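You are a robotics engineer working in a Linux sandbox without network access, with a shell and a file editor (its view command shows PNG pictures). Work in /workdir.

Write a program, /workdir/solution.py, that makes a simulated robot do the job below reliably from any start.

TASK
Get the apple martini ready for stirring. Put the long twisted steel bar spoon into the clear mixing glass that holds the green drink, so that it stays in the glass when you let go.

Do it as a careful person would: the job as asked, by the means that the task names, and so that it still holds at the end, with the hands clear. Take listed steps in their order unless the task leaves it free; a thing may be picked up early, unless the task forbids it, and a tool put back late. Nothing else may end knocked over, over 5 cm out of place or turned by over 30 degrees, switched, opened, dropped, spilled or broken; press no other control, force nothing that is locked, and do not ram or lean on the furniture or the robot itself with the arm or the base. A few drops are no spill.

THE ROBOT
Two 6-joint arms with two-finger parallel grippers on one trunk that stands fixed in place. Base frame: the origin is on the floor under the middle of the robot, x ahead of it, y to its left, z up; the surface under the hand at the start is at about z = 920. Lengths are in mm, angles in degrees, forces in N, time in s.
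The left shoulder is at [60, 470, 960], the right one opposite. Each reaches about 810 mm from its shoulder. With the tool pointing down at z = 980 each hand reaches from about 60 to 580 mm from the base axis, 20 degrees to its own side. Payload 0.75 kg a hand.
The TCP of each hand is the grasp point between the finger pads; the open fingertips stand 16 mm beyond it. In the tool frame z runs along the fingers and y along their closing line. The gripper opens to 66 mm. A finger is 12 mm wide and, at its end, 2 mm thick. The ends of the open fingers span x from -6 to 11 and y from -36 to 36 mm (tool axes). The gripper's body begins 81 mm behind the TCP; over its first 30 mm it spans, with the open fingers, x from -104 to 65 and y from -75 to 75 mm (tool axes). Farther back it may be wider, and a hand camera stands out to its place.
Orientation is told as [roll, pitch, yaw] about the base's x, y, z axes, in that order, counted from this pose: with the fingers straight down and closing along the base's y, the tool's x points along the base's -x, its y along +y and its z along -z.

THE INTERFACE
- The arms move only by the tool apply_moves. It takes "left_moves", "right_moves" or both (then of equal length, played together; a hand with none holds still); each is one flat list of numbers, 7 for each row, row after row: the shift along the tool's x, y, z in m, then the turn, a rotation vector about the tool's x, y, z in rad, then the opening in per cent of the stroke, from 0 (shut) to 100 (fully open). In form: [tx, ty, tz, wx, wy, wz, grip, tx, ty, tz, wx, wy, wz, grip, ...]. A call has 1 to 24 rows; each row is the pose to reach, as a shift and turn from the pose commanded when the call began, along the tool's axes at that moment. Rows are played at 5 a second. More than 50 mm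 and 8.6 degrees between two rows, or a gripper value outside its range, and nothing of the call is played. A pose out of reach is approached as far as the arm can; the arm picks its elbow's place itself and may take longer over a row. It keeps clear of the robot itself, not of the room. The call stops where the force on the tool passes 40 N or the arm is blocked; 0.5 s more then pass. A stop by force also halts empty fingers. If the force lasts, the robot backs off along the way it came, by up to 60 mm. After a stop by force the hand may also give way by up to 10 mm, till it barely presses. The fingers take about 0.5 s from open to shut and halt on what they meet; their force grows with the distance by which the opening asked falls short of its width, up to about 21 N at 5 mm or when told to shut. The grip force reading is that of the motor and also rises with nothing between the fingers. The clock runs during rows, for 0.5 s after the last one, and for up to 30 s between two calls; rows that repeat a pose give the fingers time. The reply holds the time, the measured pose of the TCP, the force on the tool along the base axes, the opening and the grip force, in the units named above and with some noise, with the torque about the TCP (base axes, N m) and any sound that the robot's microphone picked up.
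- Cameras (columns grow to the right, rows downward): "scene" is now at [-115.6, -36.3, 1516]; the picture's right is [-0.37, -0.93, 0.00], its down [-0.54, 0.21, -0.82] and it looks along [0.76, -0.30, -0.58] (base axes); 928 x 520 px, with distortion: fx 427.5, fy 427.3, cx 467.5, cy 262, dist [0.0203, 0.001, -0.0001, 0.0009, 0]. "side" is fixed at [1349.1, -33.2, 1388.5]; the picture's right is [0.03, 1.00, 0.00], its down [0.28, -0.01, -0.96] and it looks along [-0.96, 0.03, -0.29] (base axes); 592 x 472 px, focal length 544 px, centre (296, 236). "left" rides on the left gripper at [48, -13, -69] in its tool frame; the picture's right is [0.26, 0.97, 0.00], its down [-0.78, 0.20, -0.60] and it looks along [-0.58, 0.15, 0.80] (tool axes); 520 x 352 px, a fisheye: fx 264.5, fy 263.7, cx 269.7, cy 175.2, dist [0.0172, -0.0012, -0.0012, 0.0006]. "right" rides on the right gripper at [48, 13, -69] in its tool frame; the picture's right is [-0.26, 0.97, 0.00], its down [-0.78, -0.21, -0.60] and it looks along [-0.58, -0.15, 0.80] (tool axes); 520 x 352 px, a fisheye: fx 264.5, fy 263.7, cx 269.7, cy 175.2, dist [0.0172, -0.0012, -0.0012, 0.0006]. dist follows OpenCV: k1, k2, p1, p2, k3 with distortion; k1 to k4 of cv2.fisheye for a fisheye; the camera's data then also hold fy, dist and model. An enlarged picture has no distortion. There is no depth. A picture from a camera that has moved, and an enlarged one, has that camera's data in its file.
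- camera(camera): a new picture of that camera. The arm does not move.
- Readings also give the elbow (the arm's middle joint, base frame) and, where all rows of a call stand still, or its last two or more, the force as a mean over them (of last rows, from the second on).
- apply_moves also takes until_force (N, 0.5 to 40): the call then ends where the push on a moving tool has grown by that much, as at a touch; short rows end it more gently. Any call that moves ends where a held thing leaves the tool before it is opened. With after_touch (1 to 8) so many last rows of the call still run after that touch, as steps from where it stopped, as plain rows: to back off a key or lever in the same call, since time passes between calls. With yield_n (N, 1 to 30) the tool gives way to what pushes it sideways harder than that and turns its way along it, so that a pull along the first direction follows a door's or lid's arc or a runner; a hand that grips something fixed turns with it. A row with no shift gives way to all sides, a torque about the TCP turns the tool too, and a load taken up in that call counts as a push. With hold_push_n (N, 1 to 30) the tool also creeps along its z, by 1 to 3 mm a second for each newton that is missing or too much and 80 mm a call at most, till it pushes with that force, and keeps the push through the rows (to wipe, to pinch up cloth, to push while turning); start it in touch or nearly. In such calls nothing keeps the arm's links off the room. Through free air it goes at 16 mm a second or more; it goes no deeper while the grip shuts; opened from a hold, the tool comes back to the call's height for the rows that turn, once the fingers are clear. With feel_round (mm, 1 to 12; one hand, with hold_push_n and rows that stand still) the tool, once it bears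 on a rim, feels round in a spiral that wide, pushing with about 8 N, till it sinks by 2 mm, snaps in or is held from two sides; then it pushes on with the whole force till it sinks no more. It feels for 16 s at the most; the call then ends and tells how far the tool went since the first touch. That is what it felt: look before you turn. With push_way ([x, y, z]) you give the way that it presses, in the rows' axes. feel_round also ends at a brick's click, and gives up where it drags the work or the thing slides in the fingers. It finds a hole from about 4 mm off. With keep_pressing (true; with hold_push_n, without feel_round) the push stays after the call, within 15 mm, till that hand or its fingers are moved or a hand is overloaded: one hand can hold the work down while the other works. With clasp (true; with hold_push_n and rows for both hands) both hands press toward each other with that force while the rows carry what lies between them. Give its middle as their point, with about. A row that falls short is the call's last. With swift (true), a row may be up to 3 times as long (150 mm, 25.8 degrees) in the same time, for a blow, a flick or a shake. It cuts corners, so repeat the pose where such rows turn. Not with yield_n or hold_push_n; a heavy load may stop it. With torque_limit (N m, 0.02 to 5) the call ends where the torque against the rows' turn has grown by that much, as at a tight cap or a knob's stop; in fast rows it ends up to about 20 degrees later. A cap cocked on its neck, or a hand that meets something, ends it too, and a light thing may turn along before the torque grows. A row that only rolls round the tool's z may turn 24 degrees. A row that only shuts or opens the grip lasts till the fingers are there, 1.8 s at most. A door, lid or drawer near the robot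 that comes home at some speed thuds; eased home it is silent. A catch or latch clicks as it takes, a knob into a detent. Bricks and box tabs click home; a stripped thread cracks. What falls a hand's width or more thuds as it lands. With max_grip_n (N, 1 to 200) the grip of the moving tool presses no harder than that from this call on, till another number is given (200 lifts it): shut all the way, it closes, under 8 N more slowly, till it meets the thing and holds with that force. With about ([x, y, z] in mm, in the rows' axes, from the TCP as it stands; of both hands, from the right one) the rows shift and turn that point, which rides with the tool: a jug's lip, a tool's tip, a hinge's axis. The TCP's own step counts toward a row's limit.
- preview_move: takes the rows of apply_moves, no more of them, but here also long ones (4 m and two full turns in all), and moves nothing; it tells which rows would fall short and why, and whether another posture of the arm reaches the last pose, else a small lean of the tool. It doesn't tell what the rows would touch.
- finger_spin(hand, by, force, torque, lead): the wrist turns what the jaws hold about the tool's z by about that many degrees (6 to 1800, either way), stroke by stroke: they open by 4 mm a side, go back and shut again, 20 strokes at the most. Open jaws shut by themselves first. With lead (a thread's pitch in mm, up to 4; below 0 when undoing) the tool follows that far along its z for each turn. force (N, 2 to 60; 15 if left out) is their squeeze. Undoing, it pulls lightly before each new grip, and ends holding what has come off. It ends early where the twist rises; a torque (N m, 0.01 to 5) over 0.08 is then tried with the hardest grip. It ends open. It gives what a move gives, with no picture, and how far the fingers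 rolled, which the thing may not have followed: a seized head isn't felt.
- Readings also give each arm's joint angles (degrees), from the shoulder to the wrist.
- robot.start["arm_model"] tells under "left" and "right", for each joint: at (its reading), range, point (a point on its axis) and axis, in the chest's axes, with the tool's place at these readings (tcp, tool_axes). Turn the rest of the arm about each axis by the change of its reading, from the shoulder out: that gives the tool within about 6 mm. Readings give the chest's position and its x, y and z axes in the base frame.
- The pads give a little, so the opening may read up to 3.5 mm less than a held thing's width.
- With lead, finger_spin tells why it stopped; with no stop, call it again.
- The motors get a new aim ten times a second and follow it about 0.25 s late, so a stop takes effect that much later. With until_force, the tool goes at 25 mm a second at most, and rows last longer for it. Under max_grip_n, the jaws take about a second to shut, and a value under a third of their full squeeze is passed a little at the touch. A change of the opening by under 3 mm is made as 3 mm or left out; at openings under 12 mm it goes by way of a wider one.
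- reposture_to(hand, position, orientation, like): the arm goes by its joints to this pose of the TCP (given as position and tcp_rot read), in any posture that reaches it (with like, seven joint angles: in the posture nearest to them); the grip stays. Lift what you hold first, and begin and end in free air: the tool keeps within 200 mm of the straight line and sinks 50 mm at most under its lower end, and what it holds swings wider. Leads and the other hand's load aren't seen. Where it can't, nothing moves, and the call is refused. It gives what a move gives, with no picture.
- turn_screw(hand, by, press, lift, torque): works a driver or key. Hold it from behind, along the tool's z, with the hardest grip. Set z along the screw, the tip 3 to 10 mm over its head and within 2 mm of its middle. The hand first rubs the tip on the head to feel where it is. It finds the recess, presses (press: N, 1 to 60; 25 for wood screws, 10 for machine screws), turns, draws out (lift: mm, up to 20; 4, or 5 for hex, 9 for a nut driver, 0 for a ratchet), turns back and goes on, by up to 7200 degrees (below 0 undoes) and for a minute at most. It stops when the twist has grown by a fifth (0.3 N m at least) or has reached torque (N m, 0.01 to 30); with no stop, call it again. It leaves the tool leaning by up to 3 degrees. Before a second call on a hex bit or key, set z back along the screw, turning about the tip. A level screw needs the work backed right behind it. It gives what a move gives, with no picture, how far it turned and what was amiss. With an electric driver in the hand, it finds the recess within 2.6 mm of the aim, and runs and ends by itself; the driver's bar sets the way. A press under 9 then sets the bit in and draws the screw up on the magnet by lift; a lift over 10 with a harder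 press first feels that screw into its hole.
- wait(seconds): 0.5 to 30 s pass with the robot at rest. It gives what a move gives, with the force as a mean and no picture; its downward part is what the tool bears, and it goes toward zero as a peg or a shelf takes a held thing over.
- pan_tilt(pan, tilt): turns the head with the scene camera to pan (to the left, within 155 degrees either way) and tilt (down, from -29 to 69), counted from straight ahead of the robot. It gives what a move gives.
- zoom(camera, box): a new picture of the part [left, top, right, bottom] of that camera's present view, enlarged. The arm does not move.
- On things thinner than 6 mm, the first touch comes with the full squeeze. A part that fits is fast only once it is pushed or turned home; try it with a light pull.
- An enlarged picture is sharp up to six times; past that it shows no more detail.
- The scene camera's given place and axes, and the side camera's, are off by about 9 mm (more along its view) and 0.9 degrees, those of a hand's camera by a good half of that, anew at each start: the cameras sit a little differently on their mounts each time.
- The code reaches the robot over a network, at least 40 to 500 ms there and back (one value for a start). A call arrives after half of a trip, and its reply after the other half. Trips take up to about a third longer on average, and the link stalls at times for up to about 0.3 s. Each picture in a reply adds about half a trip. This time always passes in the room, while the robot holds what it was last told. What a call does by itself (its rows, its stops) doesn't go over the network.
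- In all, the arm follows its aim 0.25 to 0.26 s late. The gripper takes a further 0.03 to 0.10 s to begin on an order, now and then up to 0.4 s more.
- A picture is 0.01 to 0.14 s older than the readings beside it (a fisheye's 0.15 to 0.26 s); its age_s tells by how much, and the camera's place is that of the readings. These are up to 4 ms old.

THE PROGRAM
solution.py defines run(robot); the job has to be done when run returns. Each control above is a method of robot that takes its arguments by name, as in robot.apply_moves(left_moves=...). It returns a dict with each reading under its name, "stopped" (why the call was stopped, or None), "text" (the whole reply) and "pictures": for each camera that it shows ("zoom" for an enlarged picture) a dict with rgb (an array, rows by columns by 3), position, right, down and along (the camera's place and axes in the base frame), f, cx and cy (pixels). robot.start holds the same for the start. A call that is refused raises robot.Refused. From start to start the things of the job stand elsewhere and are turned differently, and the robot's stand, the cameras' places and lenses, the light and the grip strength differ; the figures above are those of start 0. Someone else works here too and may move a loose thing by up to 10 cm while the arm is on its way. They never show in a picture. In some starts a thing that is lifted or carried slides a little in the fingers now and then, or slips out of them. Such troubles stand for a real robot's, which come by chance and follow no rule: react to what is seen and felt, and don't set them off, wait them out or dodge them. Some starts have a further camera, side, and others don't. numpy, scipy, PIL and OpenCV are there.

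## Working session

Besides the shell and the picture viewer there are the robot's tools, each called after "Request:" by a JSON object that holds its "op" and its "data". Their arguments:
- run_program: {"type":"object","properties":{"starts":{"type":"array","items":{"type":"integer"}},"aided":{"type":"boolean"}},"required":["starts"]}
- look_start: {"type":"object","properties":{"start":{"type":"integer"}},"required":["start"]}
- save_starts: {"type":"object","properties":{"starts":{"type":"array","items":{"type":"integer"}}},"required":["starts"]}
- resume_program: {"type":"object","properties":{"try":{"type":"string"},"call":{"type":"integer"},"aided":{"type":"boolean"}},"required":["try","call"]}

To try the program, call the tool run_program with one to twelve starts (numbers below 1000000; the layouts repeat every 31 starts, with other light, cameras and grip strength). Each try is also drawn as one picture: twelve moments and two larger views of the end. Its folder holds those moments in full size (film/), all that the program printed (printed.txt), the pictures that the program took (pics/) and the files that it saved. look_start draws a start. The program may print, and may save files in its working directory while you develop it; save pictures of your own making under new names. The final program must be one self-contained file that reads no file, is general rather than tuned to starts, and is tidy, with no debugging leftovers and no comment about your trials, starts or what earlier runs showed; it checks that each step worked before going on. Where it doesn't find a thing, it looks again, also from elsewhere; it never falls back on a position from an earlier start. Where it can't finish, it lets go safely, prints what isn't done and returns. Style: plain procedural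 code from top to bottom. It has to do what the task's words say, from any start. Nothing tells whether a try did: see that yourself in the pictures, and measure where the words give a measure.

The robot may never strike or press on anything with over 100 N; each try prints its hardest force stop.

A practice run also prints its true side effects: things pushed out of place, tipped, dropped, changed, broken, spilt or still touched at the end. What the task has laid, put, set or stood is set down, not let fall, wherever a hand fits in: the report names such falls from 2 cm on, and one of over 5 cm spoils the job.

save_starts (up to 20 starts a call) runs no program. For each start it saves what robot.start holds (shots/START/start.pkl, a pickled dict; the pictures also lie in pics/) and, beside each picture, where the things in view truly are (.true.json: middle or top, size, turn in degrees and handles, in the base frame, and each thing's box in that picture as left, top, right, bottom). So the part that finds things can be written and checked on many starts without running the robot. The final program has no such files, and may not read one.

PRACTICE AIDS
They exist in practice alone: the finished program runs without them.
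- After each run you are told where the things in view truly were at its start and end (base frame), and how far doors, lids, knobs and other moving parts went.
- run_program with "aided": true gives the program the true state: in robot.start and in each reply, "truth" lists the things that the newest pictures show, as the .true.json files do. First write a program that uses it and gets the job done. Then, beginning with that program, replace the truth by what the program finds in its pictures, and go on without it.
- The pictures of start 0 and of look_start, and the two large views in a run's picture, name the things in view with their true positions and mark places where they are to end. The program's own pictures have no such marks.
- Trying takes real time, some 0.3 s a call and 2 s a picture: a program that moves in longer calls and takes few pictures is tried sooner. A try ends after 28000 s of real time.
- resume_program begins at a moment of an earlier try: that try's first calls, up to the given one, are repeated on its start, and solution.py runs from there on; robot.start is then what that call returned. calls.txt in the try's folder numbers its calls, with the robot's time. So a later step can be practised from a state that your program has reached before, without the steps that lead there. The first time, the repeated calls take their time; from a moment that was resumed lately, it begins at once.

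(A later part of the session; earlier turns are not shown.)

View /workdir/v/m0.png

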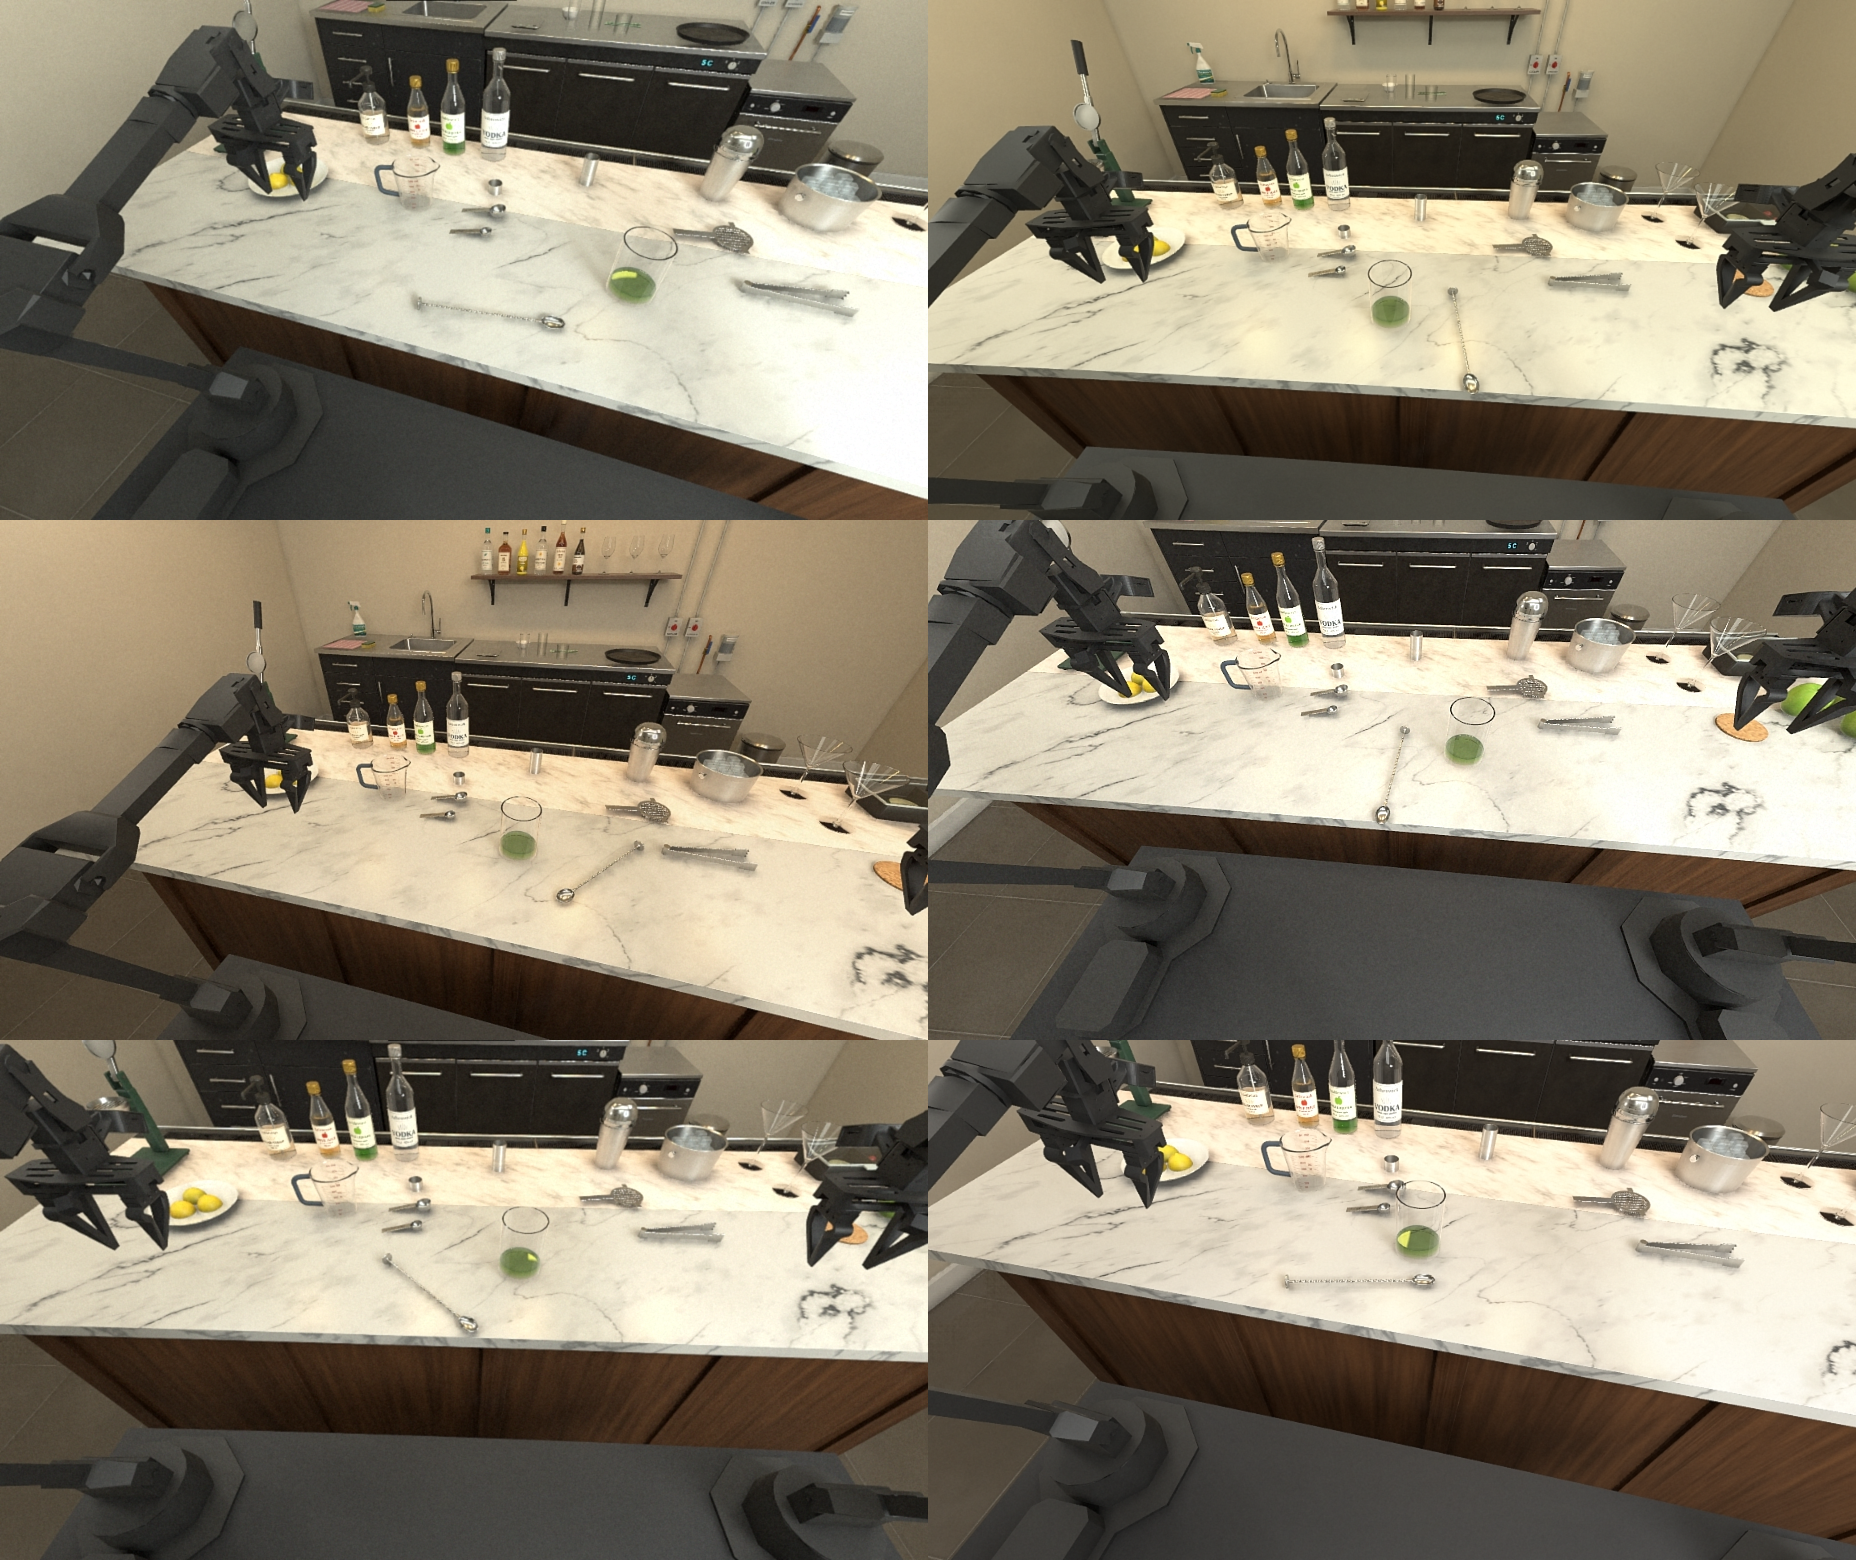

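View /workdir/v/m2.png

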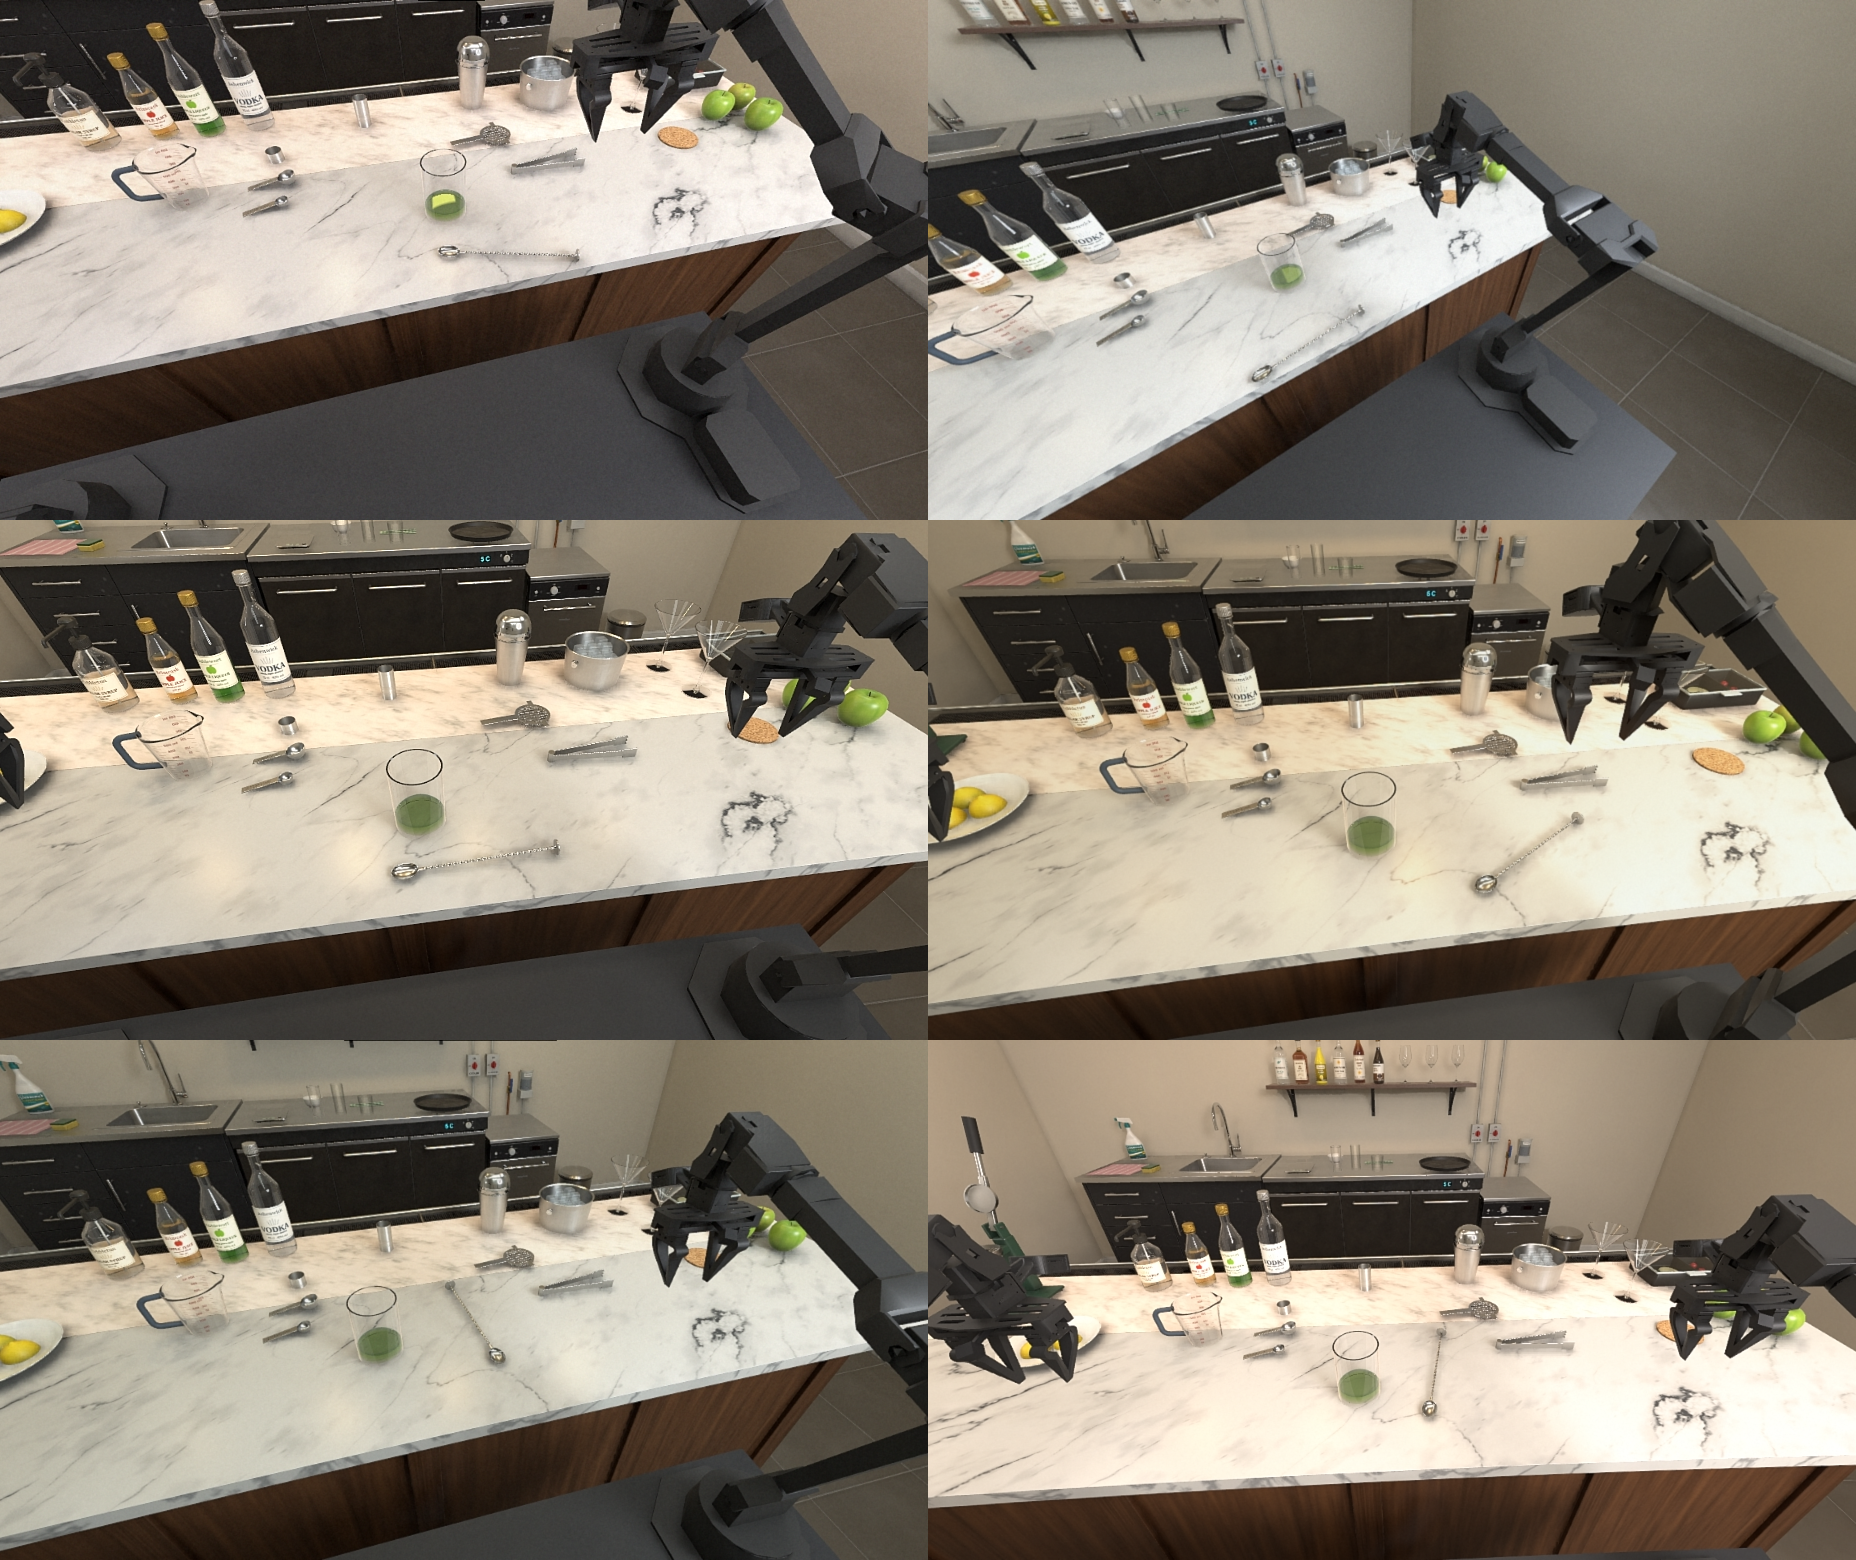

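```bash
cd /workdir; python3 -c "
import pickle,json,numpy as np
for s in range(31):
    d=pickle.load(open(f'shots/{s}/start.pkl','rb'))
    t={x['name']:x for x in json.load(open(f'shots/{s}/pics/000_scene.true.json'))['things']}
    sp=t['bar spoon'];g=t['mixing glass']
    c=np.array(sp['centre'][:2]);u=np.array([np.cos(np.radians(sp['yaw'])),np.sin(np.radians(sp['yaw']))]);G=np.array(g['centre'][:2])
    a=np.clip((G-c)@u,-137,137)
    print(s,'side' in d['pictures'],sp['centre'],sp['yaw'],sp['size'],g['centre'],g['size'],'along',round((G-c)@u),'dist',round(np.linalg.norm(c+a*u-G)),np.round(d['left_position']),np.round(d['right_position']))
"
cat > solution.py <<'E'
import pickle, numpy as np
def run(robot):
    t={x['name']:x for x in robot.start['truth']} if isinstance(robot.start['truth'],list) else robot.start['truth']
    print(robot.start['truth'])
    r=robot.zoom(camera='scene',box=[230,280,350,400]); print(r['text']); print({k:v for k,v in r['pictures']['zoom'].items() if k!='rgb'}, r['pictures']['zoom']['rgb'].shape)
    r=robot.zoom(camera='scene',box=[320,250,430,360])
    r=robot.zoom(camera='side',box=[290,310,390,410])
    r=robot.zoom(camera='side',box=[190,260,300,370]); print({k:v for k,v in r['pictures']['zoom'].items() if k!='rgb'}, r['pictures']['zoom']['rgb'].shape)
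    r=robot.zoom(camera='right',box=[160,50,400,290]); print({k:v for k,v in r['pictures']['zoom'].items() if k!='rgb'}, r['pictures']['zoom']['rgb'].shape)
    r=robot.pan_tilt(pan=0,tilt=45); print(r['text'], list(r['pictures']))
    r=robot.zoom(camera='scene',box=[264,130,664,390]); print({k:v for k,v in r['pictures']['zoom'].items() if k!='rgb'}, r['pictures']['zoom']['rgb'].shape)
    r=robot.apply_moves(right_moves=[0,0,0,0,0,0,0]*3, left_moves=[0,0,0,0,0,0,0]*3); print(r['text'], list(r['pictures']))
    print(r['truth'])
    r=robot.camera(camera='right'); print(r['text'])
    r=robot.camera(camera='left')
    r=robot.preview_move(right_moves=[-0.1,0.4,0,0,1.57,0,0]); print(r)
E
```

```text
0 True [522.0, 65.0, 932.0] -171.0 [274.0, 28.0, 26.0] [485.0, -98.0, 985.0] [90.0, 88.0, 130.0] along 62 dist 155 [ 300.  470. 1158.] [ 301. -470. 1158.]
1 True [330.0, 132.0, 932.0] -82.0 [274.0, 28.0, 26.0] [474.0, -115.0, 985.0] [90.0, 88.0, 130.0] along 265 dist 167 [ 300.  470. 1158.] [ 300. -470. 1158.]
2 True [405.0, -95.0, 932.0] -175.0 [274.0, 28.0, 26.0] [456.0, 59.0, 985.0] [90.0, 88.0, 130.0] along -64 dist 149 [ 301.  471. 1158.] [ 300. -470. 1158.]
3 True [492.0, -131.0, 932.0] 138.0 [274.0, 28.0, 26.0] [520.0, 58.0, 985.0] [90.0, 88.0, 130.0] along 106 dist 159 [ 300.  470. 1158.] [ 301. -470. 1158.]
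4 True [357.0, 69.0, 932.0] 174.0 [274.0, 28.0, 26.0] [430.0, -85.0, 985.0] [90.0, 88.0, 130.0] along -89 dist 146 [ 300.  470. 1158.] [ 300. -470. 1158.]
5 True [435.0, 101.0, 932.0] -133.0 [274.0, 28.0, 26.0] [519.0, -86.0, 985.0] [90.0, 88.0, 130.0] along 79 dist 189 [ 300.  470. 1158.] [ 301. -470. 1158.]
6 True [426.0, 191.0, 932.0] -75.0 [274.0, 28.0, 26.0] [548.0, 108.0, 985.0] [90.0, 88.0, 130.0] along 112 dist 96 [ 300.  470. 1158.] [ 300. -470. 1158.]
7 True [429.0, 169.0, 932.0] -112.0 [274.0, 28.0, 26.0] [461.0, -88.0, 985.0] [90.0, 88.0, 130.0] along 226 dist 154 [ 300.  470. 1158.] [ 301. -470. 1158.]
8 True [414.0, -44.0, 932.0] -111.0 [274.0, 28.0, 26.0] [571.0, 35.0, 985.0] [90.0, 88.0, 130.0] along -130 dist 118 [ 301.  470. 1158.] [ 300. -470. 1158.]
9 True [323.0, 209.0, 932.0] -74.0 [274.0, 28.0, 26.0] [404.0, -58.0, 985.0] [90.0, 88.0, 130.0] along 279 dist 142 [ 301.  470. 1158.] [ 301. -470. 1158.]
10 True [360.0, -201.0, 932.0] 124.0 [274.0, 28.0, 26.0] [451.0, 35.0, 985.0] [90.0, 88.0, 130.0] along 145 dist 208 [ 300.  470. 1158.] [ 301. -470. 1158.]
11 True [514.0, -198.0, 932.0] 90.0 [274.0, 28.0, 26.0] [376.0, -30.0, 985.0] [90.0, 88.0, 130.0] along 168 dist 141 [ 300.  470. 1158.] [ 300. -470. 1158.]
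12 True [488.0, 154.0, 932.0] -176.0 [274.0, 28.0, 26.0] [418.0, 38.0, 985.0] [90.0, 88.0, 130.0] along 78 dist 111 [ 301.  470. 1158.] [ 300. -470. 1158.]
13 True [343.0, -232.0, 932.0] 73.0 [274.0, 28.0, 26.0] [499.0, -141.0, 985.0] [90.0, 88.0, 130.0] along 133 dist 123 [ 300.  470. 1158.] [ 262. -326. 1238.]
14 True [314.0, -115.0, 932.0] 97.0 [274.0, 28.0, 26.0] [540.0, -139.0, 985.0] [90.0, 88.0, 130.0] along -51 dist 221 [ 300.  469. 1158.] [ 300. -470. 1158.]
15 True [306.0, -87.0, 932.0] 92.0 [274.0, 28.0, 26.0] [412.0, -3.0, 985.0] [90.0, 88.0, 130.0] along 80 dist 109 [ 300.  470. 1158.] [ 300. -470. 1158.]
16 True [366.0, -326.0, 932.0] 120.0 [274.0, 28.0, 26.0] [432.0, -48.0, 985.0] [90.0, 88.0, 130.0] along 208 dist 209 [ 301.  470. 1158.] [ 284. -308. 1237.]
17 True [536.0, -199.0, 932.0] -171.0 [274.0, 28.0, 26.0] [500.0, 2.0, 985.0] [90.0, 88.0, 130.0] along 4 dist 204 [ 300.  470. 1158.] [ 301. -470. 1158.]
18 True [517.0, -115.0, 932.0] 166.0 [274.0, 28.0, 26.0] [465.0, 54.0, 985.0] [90.0, 88.0, 130.0] along 91 dist 151 [ 300.  471. 1158.] [ 300. -470. 1158.]
19 True [504.0, -164.0, 932.0] 133.0 [274.0, 28.0, 26.0] [466.0, 61.0, 985.0] [90.0, 88.0, 130.0] along 190 dist 137 [ 300.  470. 1158.] [ 301. -470. 1158.]
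20 True [390.0, -287.0, 932.0] 140.0 [274.0, 28.0, 26.0] [399.0, 25.0, 985.0] [90.0, 88.0, 130.0] along 194 dist 251 [ 301.  470. 1158.] [ 288. -305. 1237.]
21 True [358.0, 82.0, 932.0] -121.0 [274.0, 28.0, 26.0] [507.0, -44.0, 985.0] [90.0, 88.0, 130.0] along 31 dist 193 [ 300.  470. 1158.] [ 300. -471. 1158.]
22 True [452.0, 165.0, 932.0] -79.0 [274.0, 28.0, 26.0] [538.0, -58.0, 985.0] [90.0, 88.0, 130.0] along 235 dist 107 [ 300.  470. 1158.] [ 301. -470. 1157.]
23 True [416.0, 127.0, 932.0] -170.0 [274.0, 28.0, 26.0] [482.0, -10.0, 985.0] [90.0, 88.0, 130.0] along -41 dist 146 [ 300.  470. 1158.] [ 300. -470. 1158.]
24 True [426.0, -180.0, 932.0] 130.0 [274.0, 28.0, 26.0] [444.0, 34.0, 985.0] [90.0, 88.0, 130.0] along 152 dist 152 [ 301.  470. 1158.] [ 301. -470. 1158.]
25 True [403.0, -165.0, 932.0] 159.0 [274.0, 28.0, 26.0] [409.0, 96.0, 985.0] [90.0, 88.0, 130.0] along 88 dist 246 [ 300.  470. 1158.] [ 300. -470. 1158.]
26 True [341.0, -28.0, 932.0] -76.0 [274.0, 28.0, 26.0] [494.0, -105.0, 985.0] [90.0, 88.0, 130.0] along 112 dist 130 [ 300.  470. 1158.] [ 301. -470. 1158.]
27 True [258.0, -93.0, 932.0] -82.0 [274.0, 28.0, 26.0] [470.0, -7.0, 985.0] [90.0, 88.0, 130.0] along -56 dist 222 [ 300.  470. 1158.] [ 300. -471. 1158.]
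28 True [378.0, -141.0, 932.0] 100.0 [274.0, 28.0, 26.0] [484.0, 78.0, 985.0] [90.0, 88.0, 130.0] along 197 dist 155 [ 300.  470. 1158.] [ 301. -470. 1158.]
29 True [313.0, -299.0, 932.0] 98.0 [274.0, 28.0, 26.0] [465.0, -99.0, 985.0] [90.0, 88.0, 130.0] along 177 dist 183 [ 300.  470. 1158.] [ 269. -320. 1238.]
30 True [333.0, -93.0, 932.0] -97.0 [274.0, 28.0, 26.0] [505.0, 47.0, 985.0] [90.0, 88.0, 130.0] along -160 dist 155 [ 300.  470. 1158.] [ 300. -470. 1158.]
```

Request:
{"op": "run_program", "data": {"starts": [0], "aided": true}}

```text
start 0: the program ran to its end; ended at 6 s after 11 calls; force stops 0; side effects: none; picture: runs/003_start0/film.png
truly, at the start (base frame, mm): bar spoon middle [522.0, 65.0, 932.0], turned -171.0 degrees; mixing glass middle [485.0, -98.0, 985.0], turned 115.0 degrees; ice tongs middle [608.0, -415.0, 931.0], turned -87.0 degrees; measuring jug middle [670.0, 423.0, 974.0], turned -78.0 degrees
truly, at the end (base frame, mm): bar spoon middle [522.0, 65.0, 932.0], turned -171.0 degrees; mixing glass middle [485.0, -98.0, 985.0], turned 115.0 degrees; ice tongs middle [608.0, -415.0, 931.0], turned -87.0 degrees; measuring jug middle [670.0, 423.0, 974.0], turned -78.0 degrees
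on: [300.3, 469.9, 1158.1]
left_tcp_rot: [0.2, 0.4, 0.1]
left_force: [-1.1, 0.2, -2.8]
left_mean force: [-0.58, 0.03, -1.56]
left_moment: [0.05, -0.25, 0.05]
left_opening: 0.0
left_grasp_force: 15.4
left_joint angles: [0.1, -19.2, 0.0, 90.8, -0.2, 108.9, 0.1]
left_elbow: [17.0, 470.0, 1263.0]
right_position: [300.4, -470.0, 1157.8]
right_tcp_rot: [0.1, 0.5, 0.0]
right_force: [-1.2, 0.5, -1.2]
right_mean force: [-0.33, 0.19, -0.85]
right_moment: [-0.02, -0.31, 0.0]
right_opening: 0.0
right_grasp_force: 15.2
right_joint angles: [-0.1, -19.2, 0.0, 90.8, 0.1, 108.9, -0.1]
right_elbow: [18.0, -470.1, 1263.1]
left joints allow a turn about the tool's z of: [170.0, -170.0]
right joints allow a turn about the tool's z of: [170.0, -170.0]
chest position: [-0.0, -0.2, 960.0]
chest axes: [[1.0, 0.0, 0.0], [0.0, 1.0, 0.0], [0.0, 0.0, 1.0]]
head pan, tilt: [-0.1, 45.0] []
[{'name': 'bar spoon', 'centre': [522.0, 65.0, 932.0], 'size': [274.0, 28.0, 26.0], 'yaw': -171.0, 'tilt': 0, 'foot_top_z': [918.0, 946.0]}, {'name': 'mixing glass', 'centre': [485.0, -98.0, 985.0], 'size': [90.0, 88.0, 130.0], 'yaw': 115.0, 'tilt': 0, 'foot_top_z': [920.0, 1050.0]}, {'name': 'ice tongs', 'centre': [608.0, -415.0, 931.0], 'size': [184.0, 31.0, 22.0], 'yaw': -87.0, 'tilt': 0, 'foot_top_z': [920.0, 942.0], 'handles': [[599.0, -402.0, 931.0]]}, {'name': 'measuring jug', 'centre': [670.0, 423.0, 974.0], 'size': [149.0, 99.0, 108.0], 'yaw': -78.0, 'tilt': 0, 'foot_top_z': [920.0, 1028.0]}]
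taken
{'stopped': None, 'text': 'right hand would fall short: row 1 (row 1: joint 5 at its end (1 is at the shoulder); short by 321.0 mm and 70.0 degrees; no clear posture reaches the last pose from here)', 'right hand would fall short': 'row 1 (row 1: joint 5 at its end (1 is at the shoulder); short by 321.0 mm and 70.0 degrees; no clear posture reaches the last pose from here)', 'truth': [{'name': 'bar spoon', 'centre': [522.0, 65.0, 932.0], 'size': [274.0, 28.0, 26.0], 'yaw': -171.0, 'tilt': 0, 'foot_top_z': [918.0, 946.0]}, {'name': 'mixing glass', 'centre': [485.0, -98.0, 985.0], 'size': [90.0, 88.0, 130.0], 'yaw': 115.0, 'tilt': 0, 'foot_top_z': [920.0, 1050.0]}, {'name': 'ice tongs', 'centre': [608.0, -415.0, 931.0], 'size': [184.0, 31.0, 22.0], 'yaw': -87.0, 'tilt': 0, 'foot_top_z': [920.0, 942.0], 'handles': [[599.0, -402.0, 931.0]]}, {'name': 'measuring jug', 'centre': [670.0, 423.0, 974.0], 'size': [149.0, 99.0, 108.0], 'yaw': -78.0, 'tilt': 0, 'foot_top_z': [920.0, 1028.0]}], 'pictures': {}}
```

```bash
cd /workdir; ls -R runs/003_start0; cat runs/003_start0/calls.txt; cut -c1-600 runs/003_start0/printed.txt | head -30; python3 -c "
import cv2,glob,numpy as np
fs=sorted(glob.glob('runs/003_start0/pics/*zoom.png'))
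ims=[cv2.imread(f) for f in fs]
print([i.shape for i in ims])
ims=[cv2.resize(i,(640,640)) for i in ims[:4]]
cv2.imwrite('v/a.png',np.vstack([np.hstack(ims[:2]),np.hstack(ims[2:])]))
"
```

```text
runs/003_start0:
calls.txt
film
film.png
pics
printed.txt
solution.py

runs/003_start0/film:
00_0s.png
01_0s.png
02_0s.png
03_5s.png
04_5s.png
05_5s.png
06_5s.png
07_5s.png
08_5s.png
09_6s.png
10_6s.png
11_6s.png

runs/003_start0/pics:
000_left.json
000_left.png
000_right.json
000_right.png
000_scene.json
000_scene.png
000_side.json
000_side.png
001_zoom.json
001_zoom.png
002_zoom.json
002_zoom.png
003_zoom.json
003_zoom.png
004_zoom.json
004_zoom.png
005_zoom.json
005_zoom.png
007_zoom.json
007_zoom.png
010_right.json
010_right.png
011_left.json
011_left.png
1 0.1 s zoom
2 0.5 s zoom
3 0.9 s zoom
4 1.2 s zoom
5 1.6 s zoom
6 3.1 s pan_tilt
7 3.4 s zoom
8 5.2 s apply_moves
9 5.5 s camera
10 5.8 s camera
11 6.1 s preview_move
[{'name': 'bar spoon', 'centre': [522.0, 65.0, 932.0], 'size': [274.0, 28.0, 26.0], 'yaw': -171.0, 'tilt': 0, 'foot_top_z': [918.0, 946.0]}, {'name': 'mixing glass', 'centre': [485.0, -98.0, 985.0], 'size': [90.0, 88.0, 130.0], 'yaw': 115.0, 'tilt': 0, 'foot_top_z': [920.0, 1050.0]}, {'name': 'ice tongs', 'centre': [608.0, -415.0, 931.0], 'size': [184.0, 31.0, 22.0], 'yaw': -87.0, 'tilt': 0, 'foot_top_z': [920.0, 942.0], 'handles': [[599.0, -402.0, 931.0]]}, {'name': 'measuring jug', 'centre': [670.0, 423.0, 974.0], 'size': [149.0, 99.0, 108.0], 'yaw': -78.0, 'tilt': 0, 'foot_top_z': [920.0, 1
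4.33 times; it has an f, cx and cy of its own
{'position': array([-115.6,  -36.3, 1516. ]), 'right': array([-0.3691, -0.9294,  0.    ]), 'down': array([-0.5367,  0.2131, -0.8164]), 'along': array([ 0.7588, -0.3013, -0.5775]), 'f': 1851.7, 'cx': 1229.6, 'cy': -77.9, 'age_s': 0.038} (518, 928, 3)
{'position': array([1349.1,  -33.2, 1388.5]), 'right': array([0.0288, 0.9996, 0.    ]), 'down': array([ 0.285 , -0.0082, -0.9585]), 'along': array([-0.9581,  0.0276, -0.2851]), 'f': 2333.0, 'cx': 514.8, 'cy': -103.0, 'age_s': 0.096} (472, 592, 3)
{'position': array([ 254.3, -456.9, 1227.1]), 'right': array([2.555e-01, 9.668e-01, 6.000e-04]), 'down': array([ 0.7813, -0.2069,  0.5888]), 'along': array([ 0.5694, -0.15  , -0.8082]), 'f': 487.8, 'cx': 234.1, 'cy': 272.9, 'age_s': 0.171} (520, 520, 3)
time: 3.1
left_position: [300.4, 469.9, 1158.2]
left_tcp_rot: [0.1, 0.4, 0.1]
left_force: [0.8, 0.0, 1.3]
left_moment: [-0.13, -0.02, -0.06]
left_opening: 66.0
left_grasp_force: 0.1
left_joint angles: [0.1, -19.2, 0.0, 90.8, -0.2, 108.9, 0.1]
left_elbow: [17.0, 470.0, 1263.0]
right_position: [300.5, -470.0, 1157.8]
right_tcp_rot: [0.1, 0.5, 0.0]
right_force: [0.7, 0.9, 0.0]
right_moment: [-0.11, -0.03, -0.04]
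right_opening: 66.0
right_grasp_force: 0.0
right_joint angles: [-0.1, -19.2, 0.0, 90.8, 0.1, 108.9, -0.1]
right_elbow: [18.0, -470.1, 1263.1]
chest position: [-0.0, -0.2, 960.0]
chest axes: [[1.0, 0.0, 0.0], [0.0, 1.0, 0.0], [0.0, 0.0, 1.0]]
head pan, tilt: [-0.1, 45.0] []
{'position': array([-1.166e+02, -2.000e-01,  1.500e+03]), 'right': array([-0.0025, -1.    ,  0.    ]), 'down': array([-0.707 ,  0.0017, -0.7072]), 'along': array([ 0.7072, -0.0017, -0.707 ]), 'f': 853.4, 'cx': 471.3, 'cy': 263.0, 'age_s': 0.05} (518, 928, 3)
time: 5.2
left_position: [300.3, 469.9, 1158.1]
left_tcp_rot: [0.2, 0.4, 0.1]
left_force: [-1.1, 0.2, -2.8]
[(518, 928, 3), (518, 928, 3), (472, 592, 3), (472, 592, 3), (520, 520, 3), (518, 928, 3)]
```

View /workdir/v/a.png

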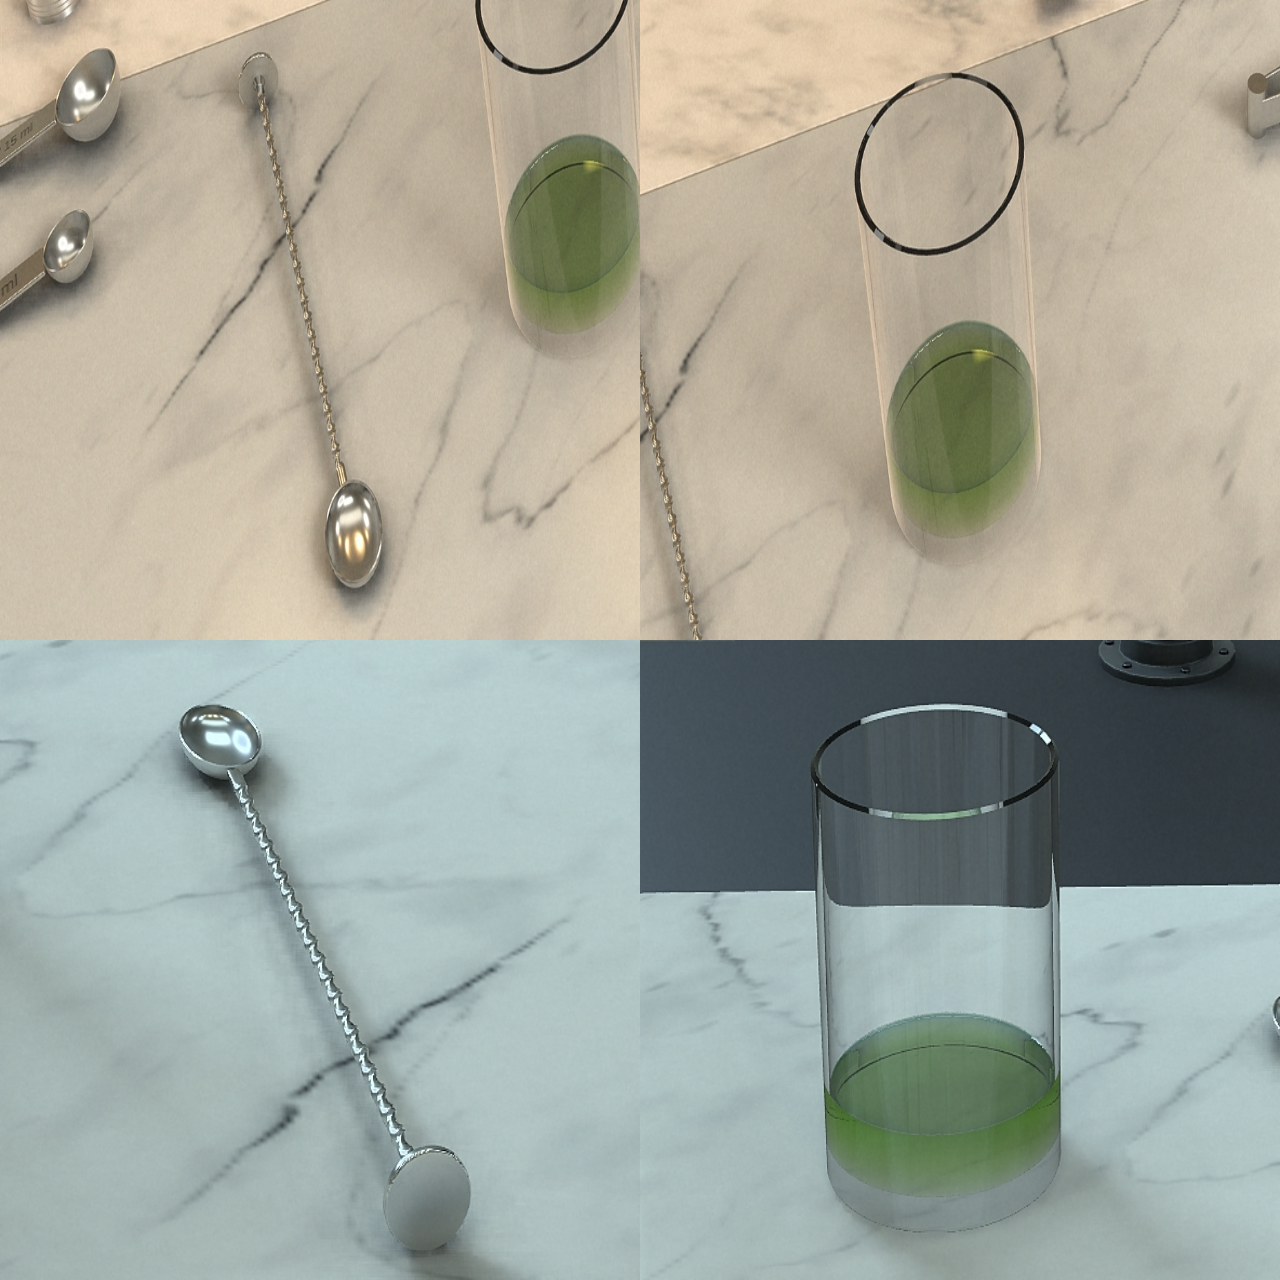

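```bash
cd /workdir; python3 -c "
import cv2,glob,numpy as np
p='runs/003_start0/pics/'
a=cv2.imread(p+'010_right.png');b=cv2.imread(p+'011_left.png');c=cv2.imread(p+'005_zoom.png');d=cv2.imread(p+'007_zoom.png')
top=np.hstack([a,b]);top=cv2.resize(top,(1448,490))
bot=np.hstack([c[:518],d])
cv2.imwrite('v/a.png',np.vstack([top,bot]))
"
```

```text
(no output)
```

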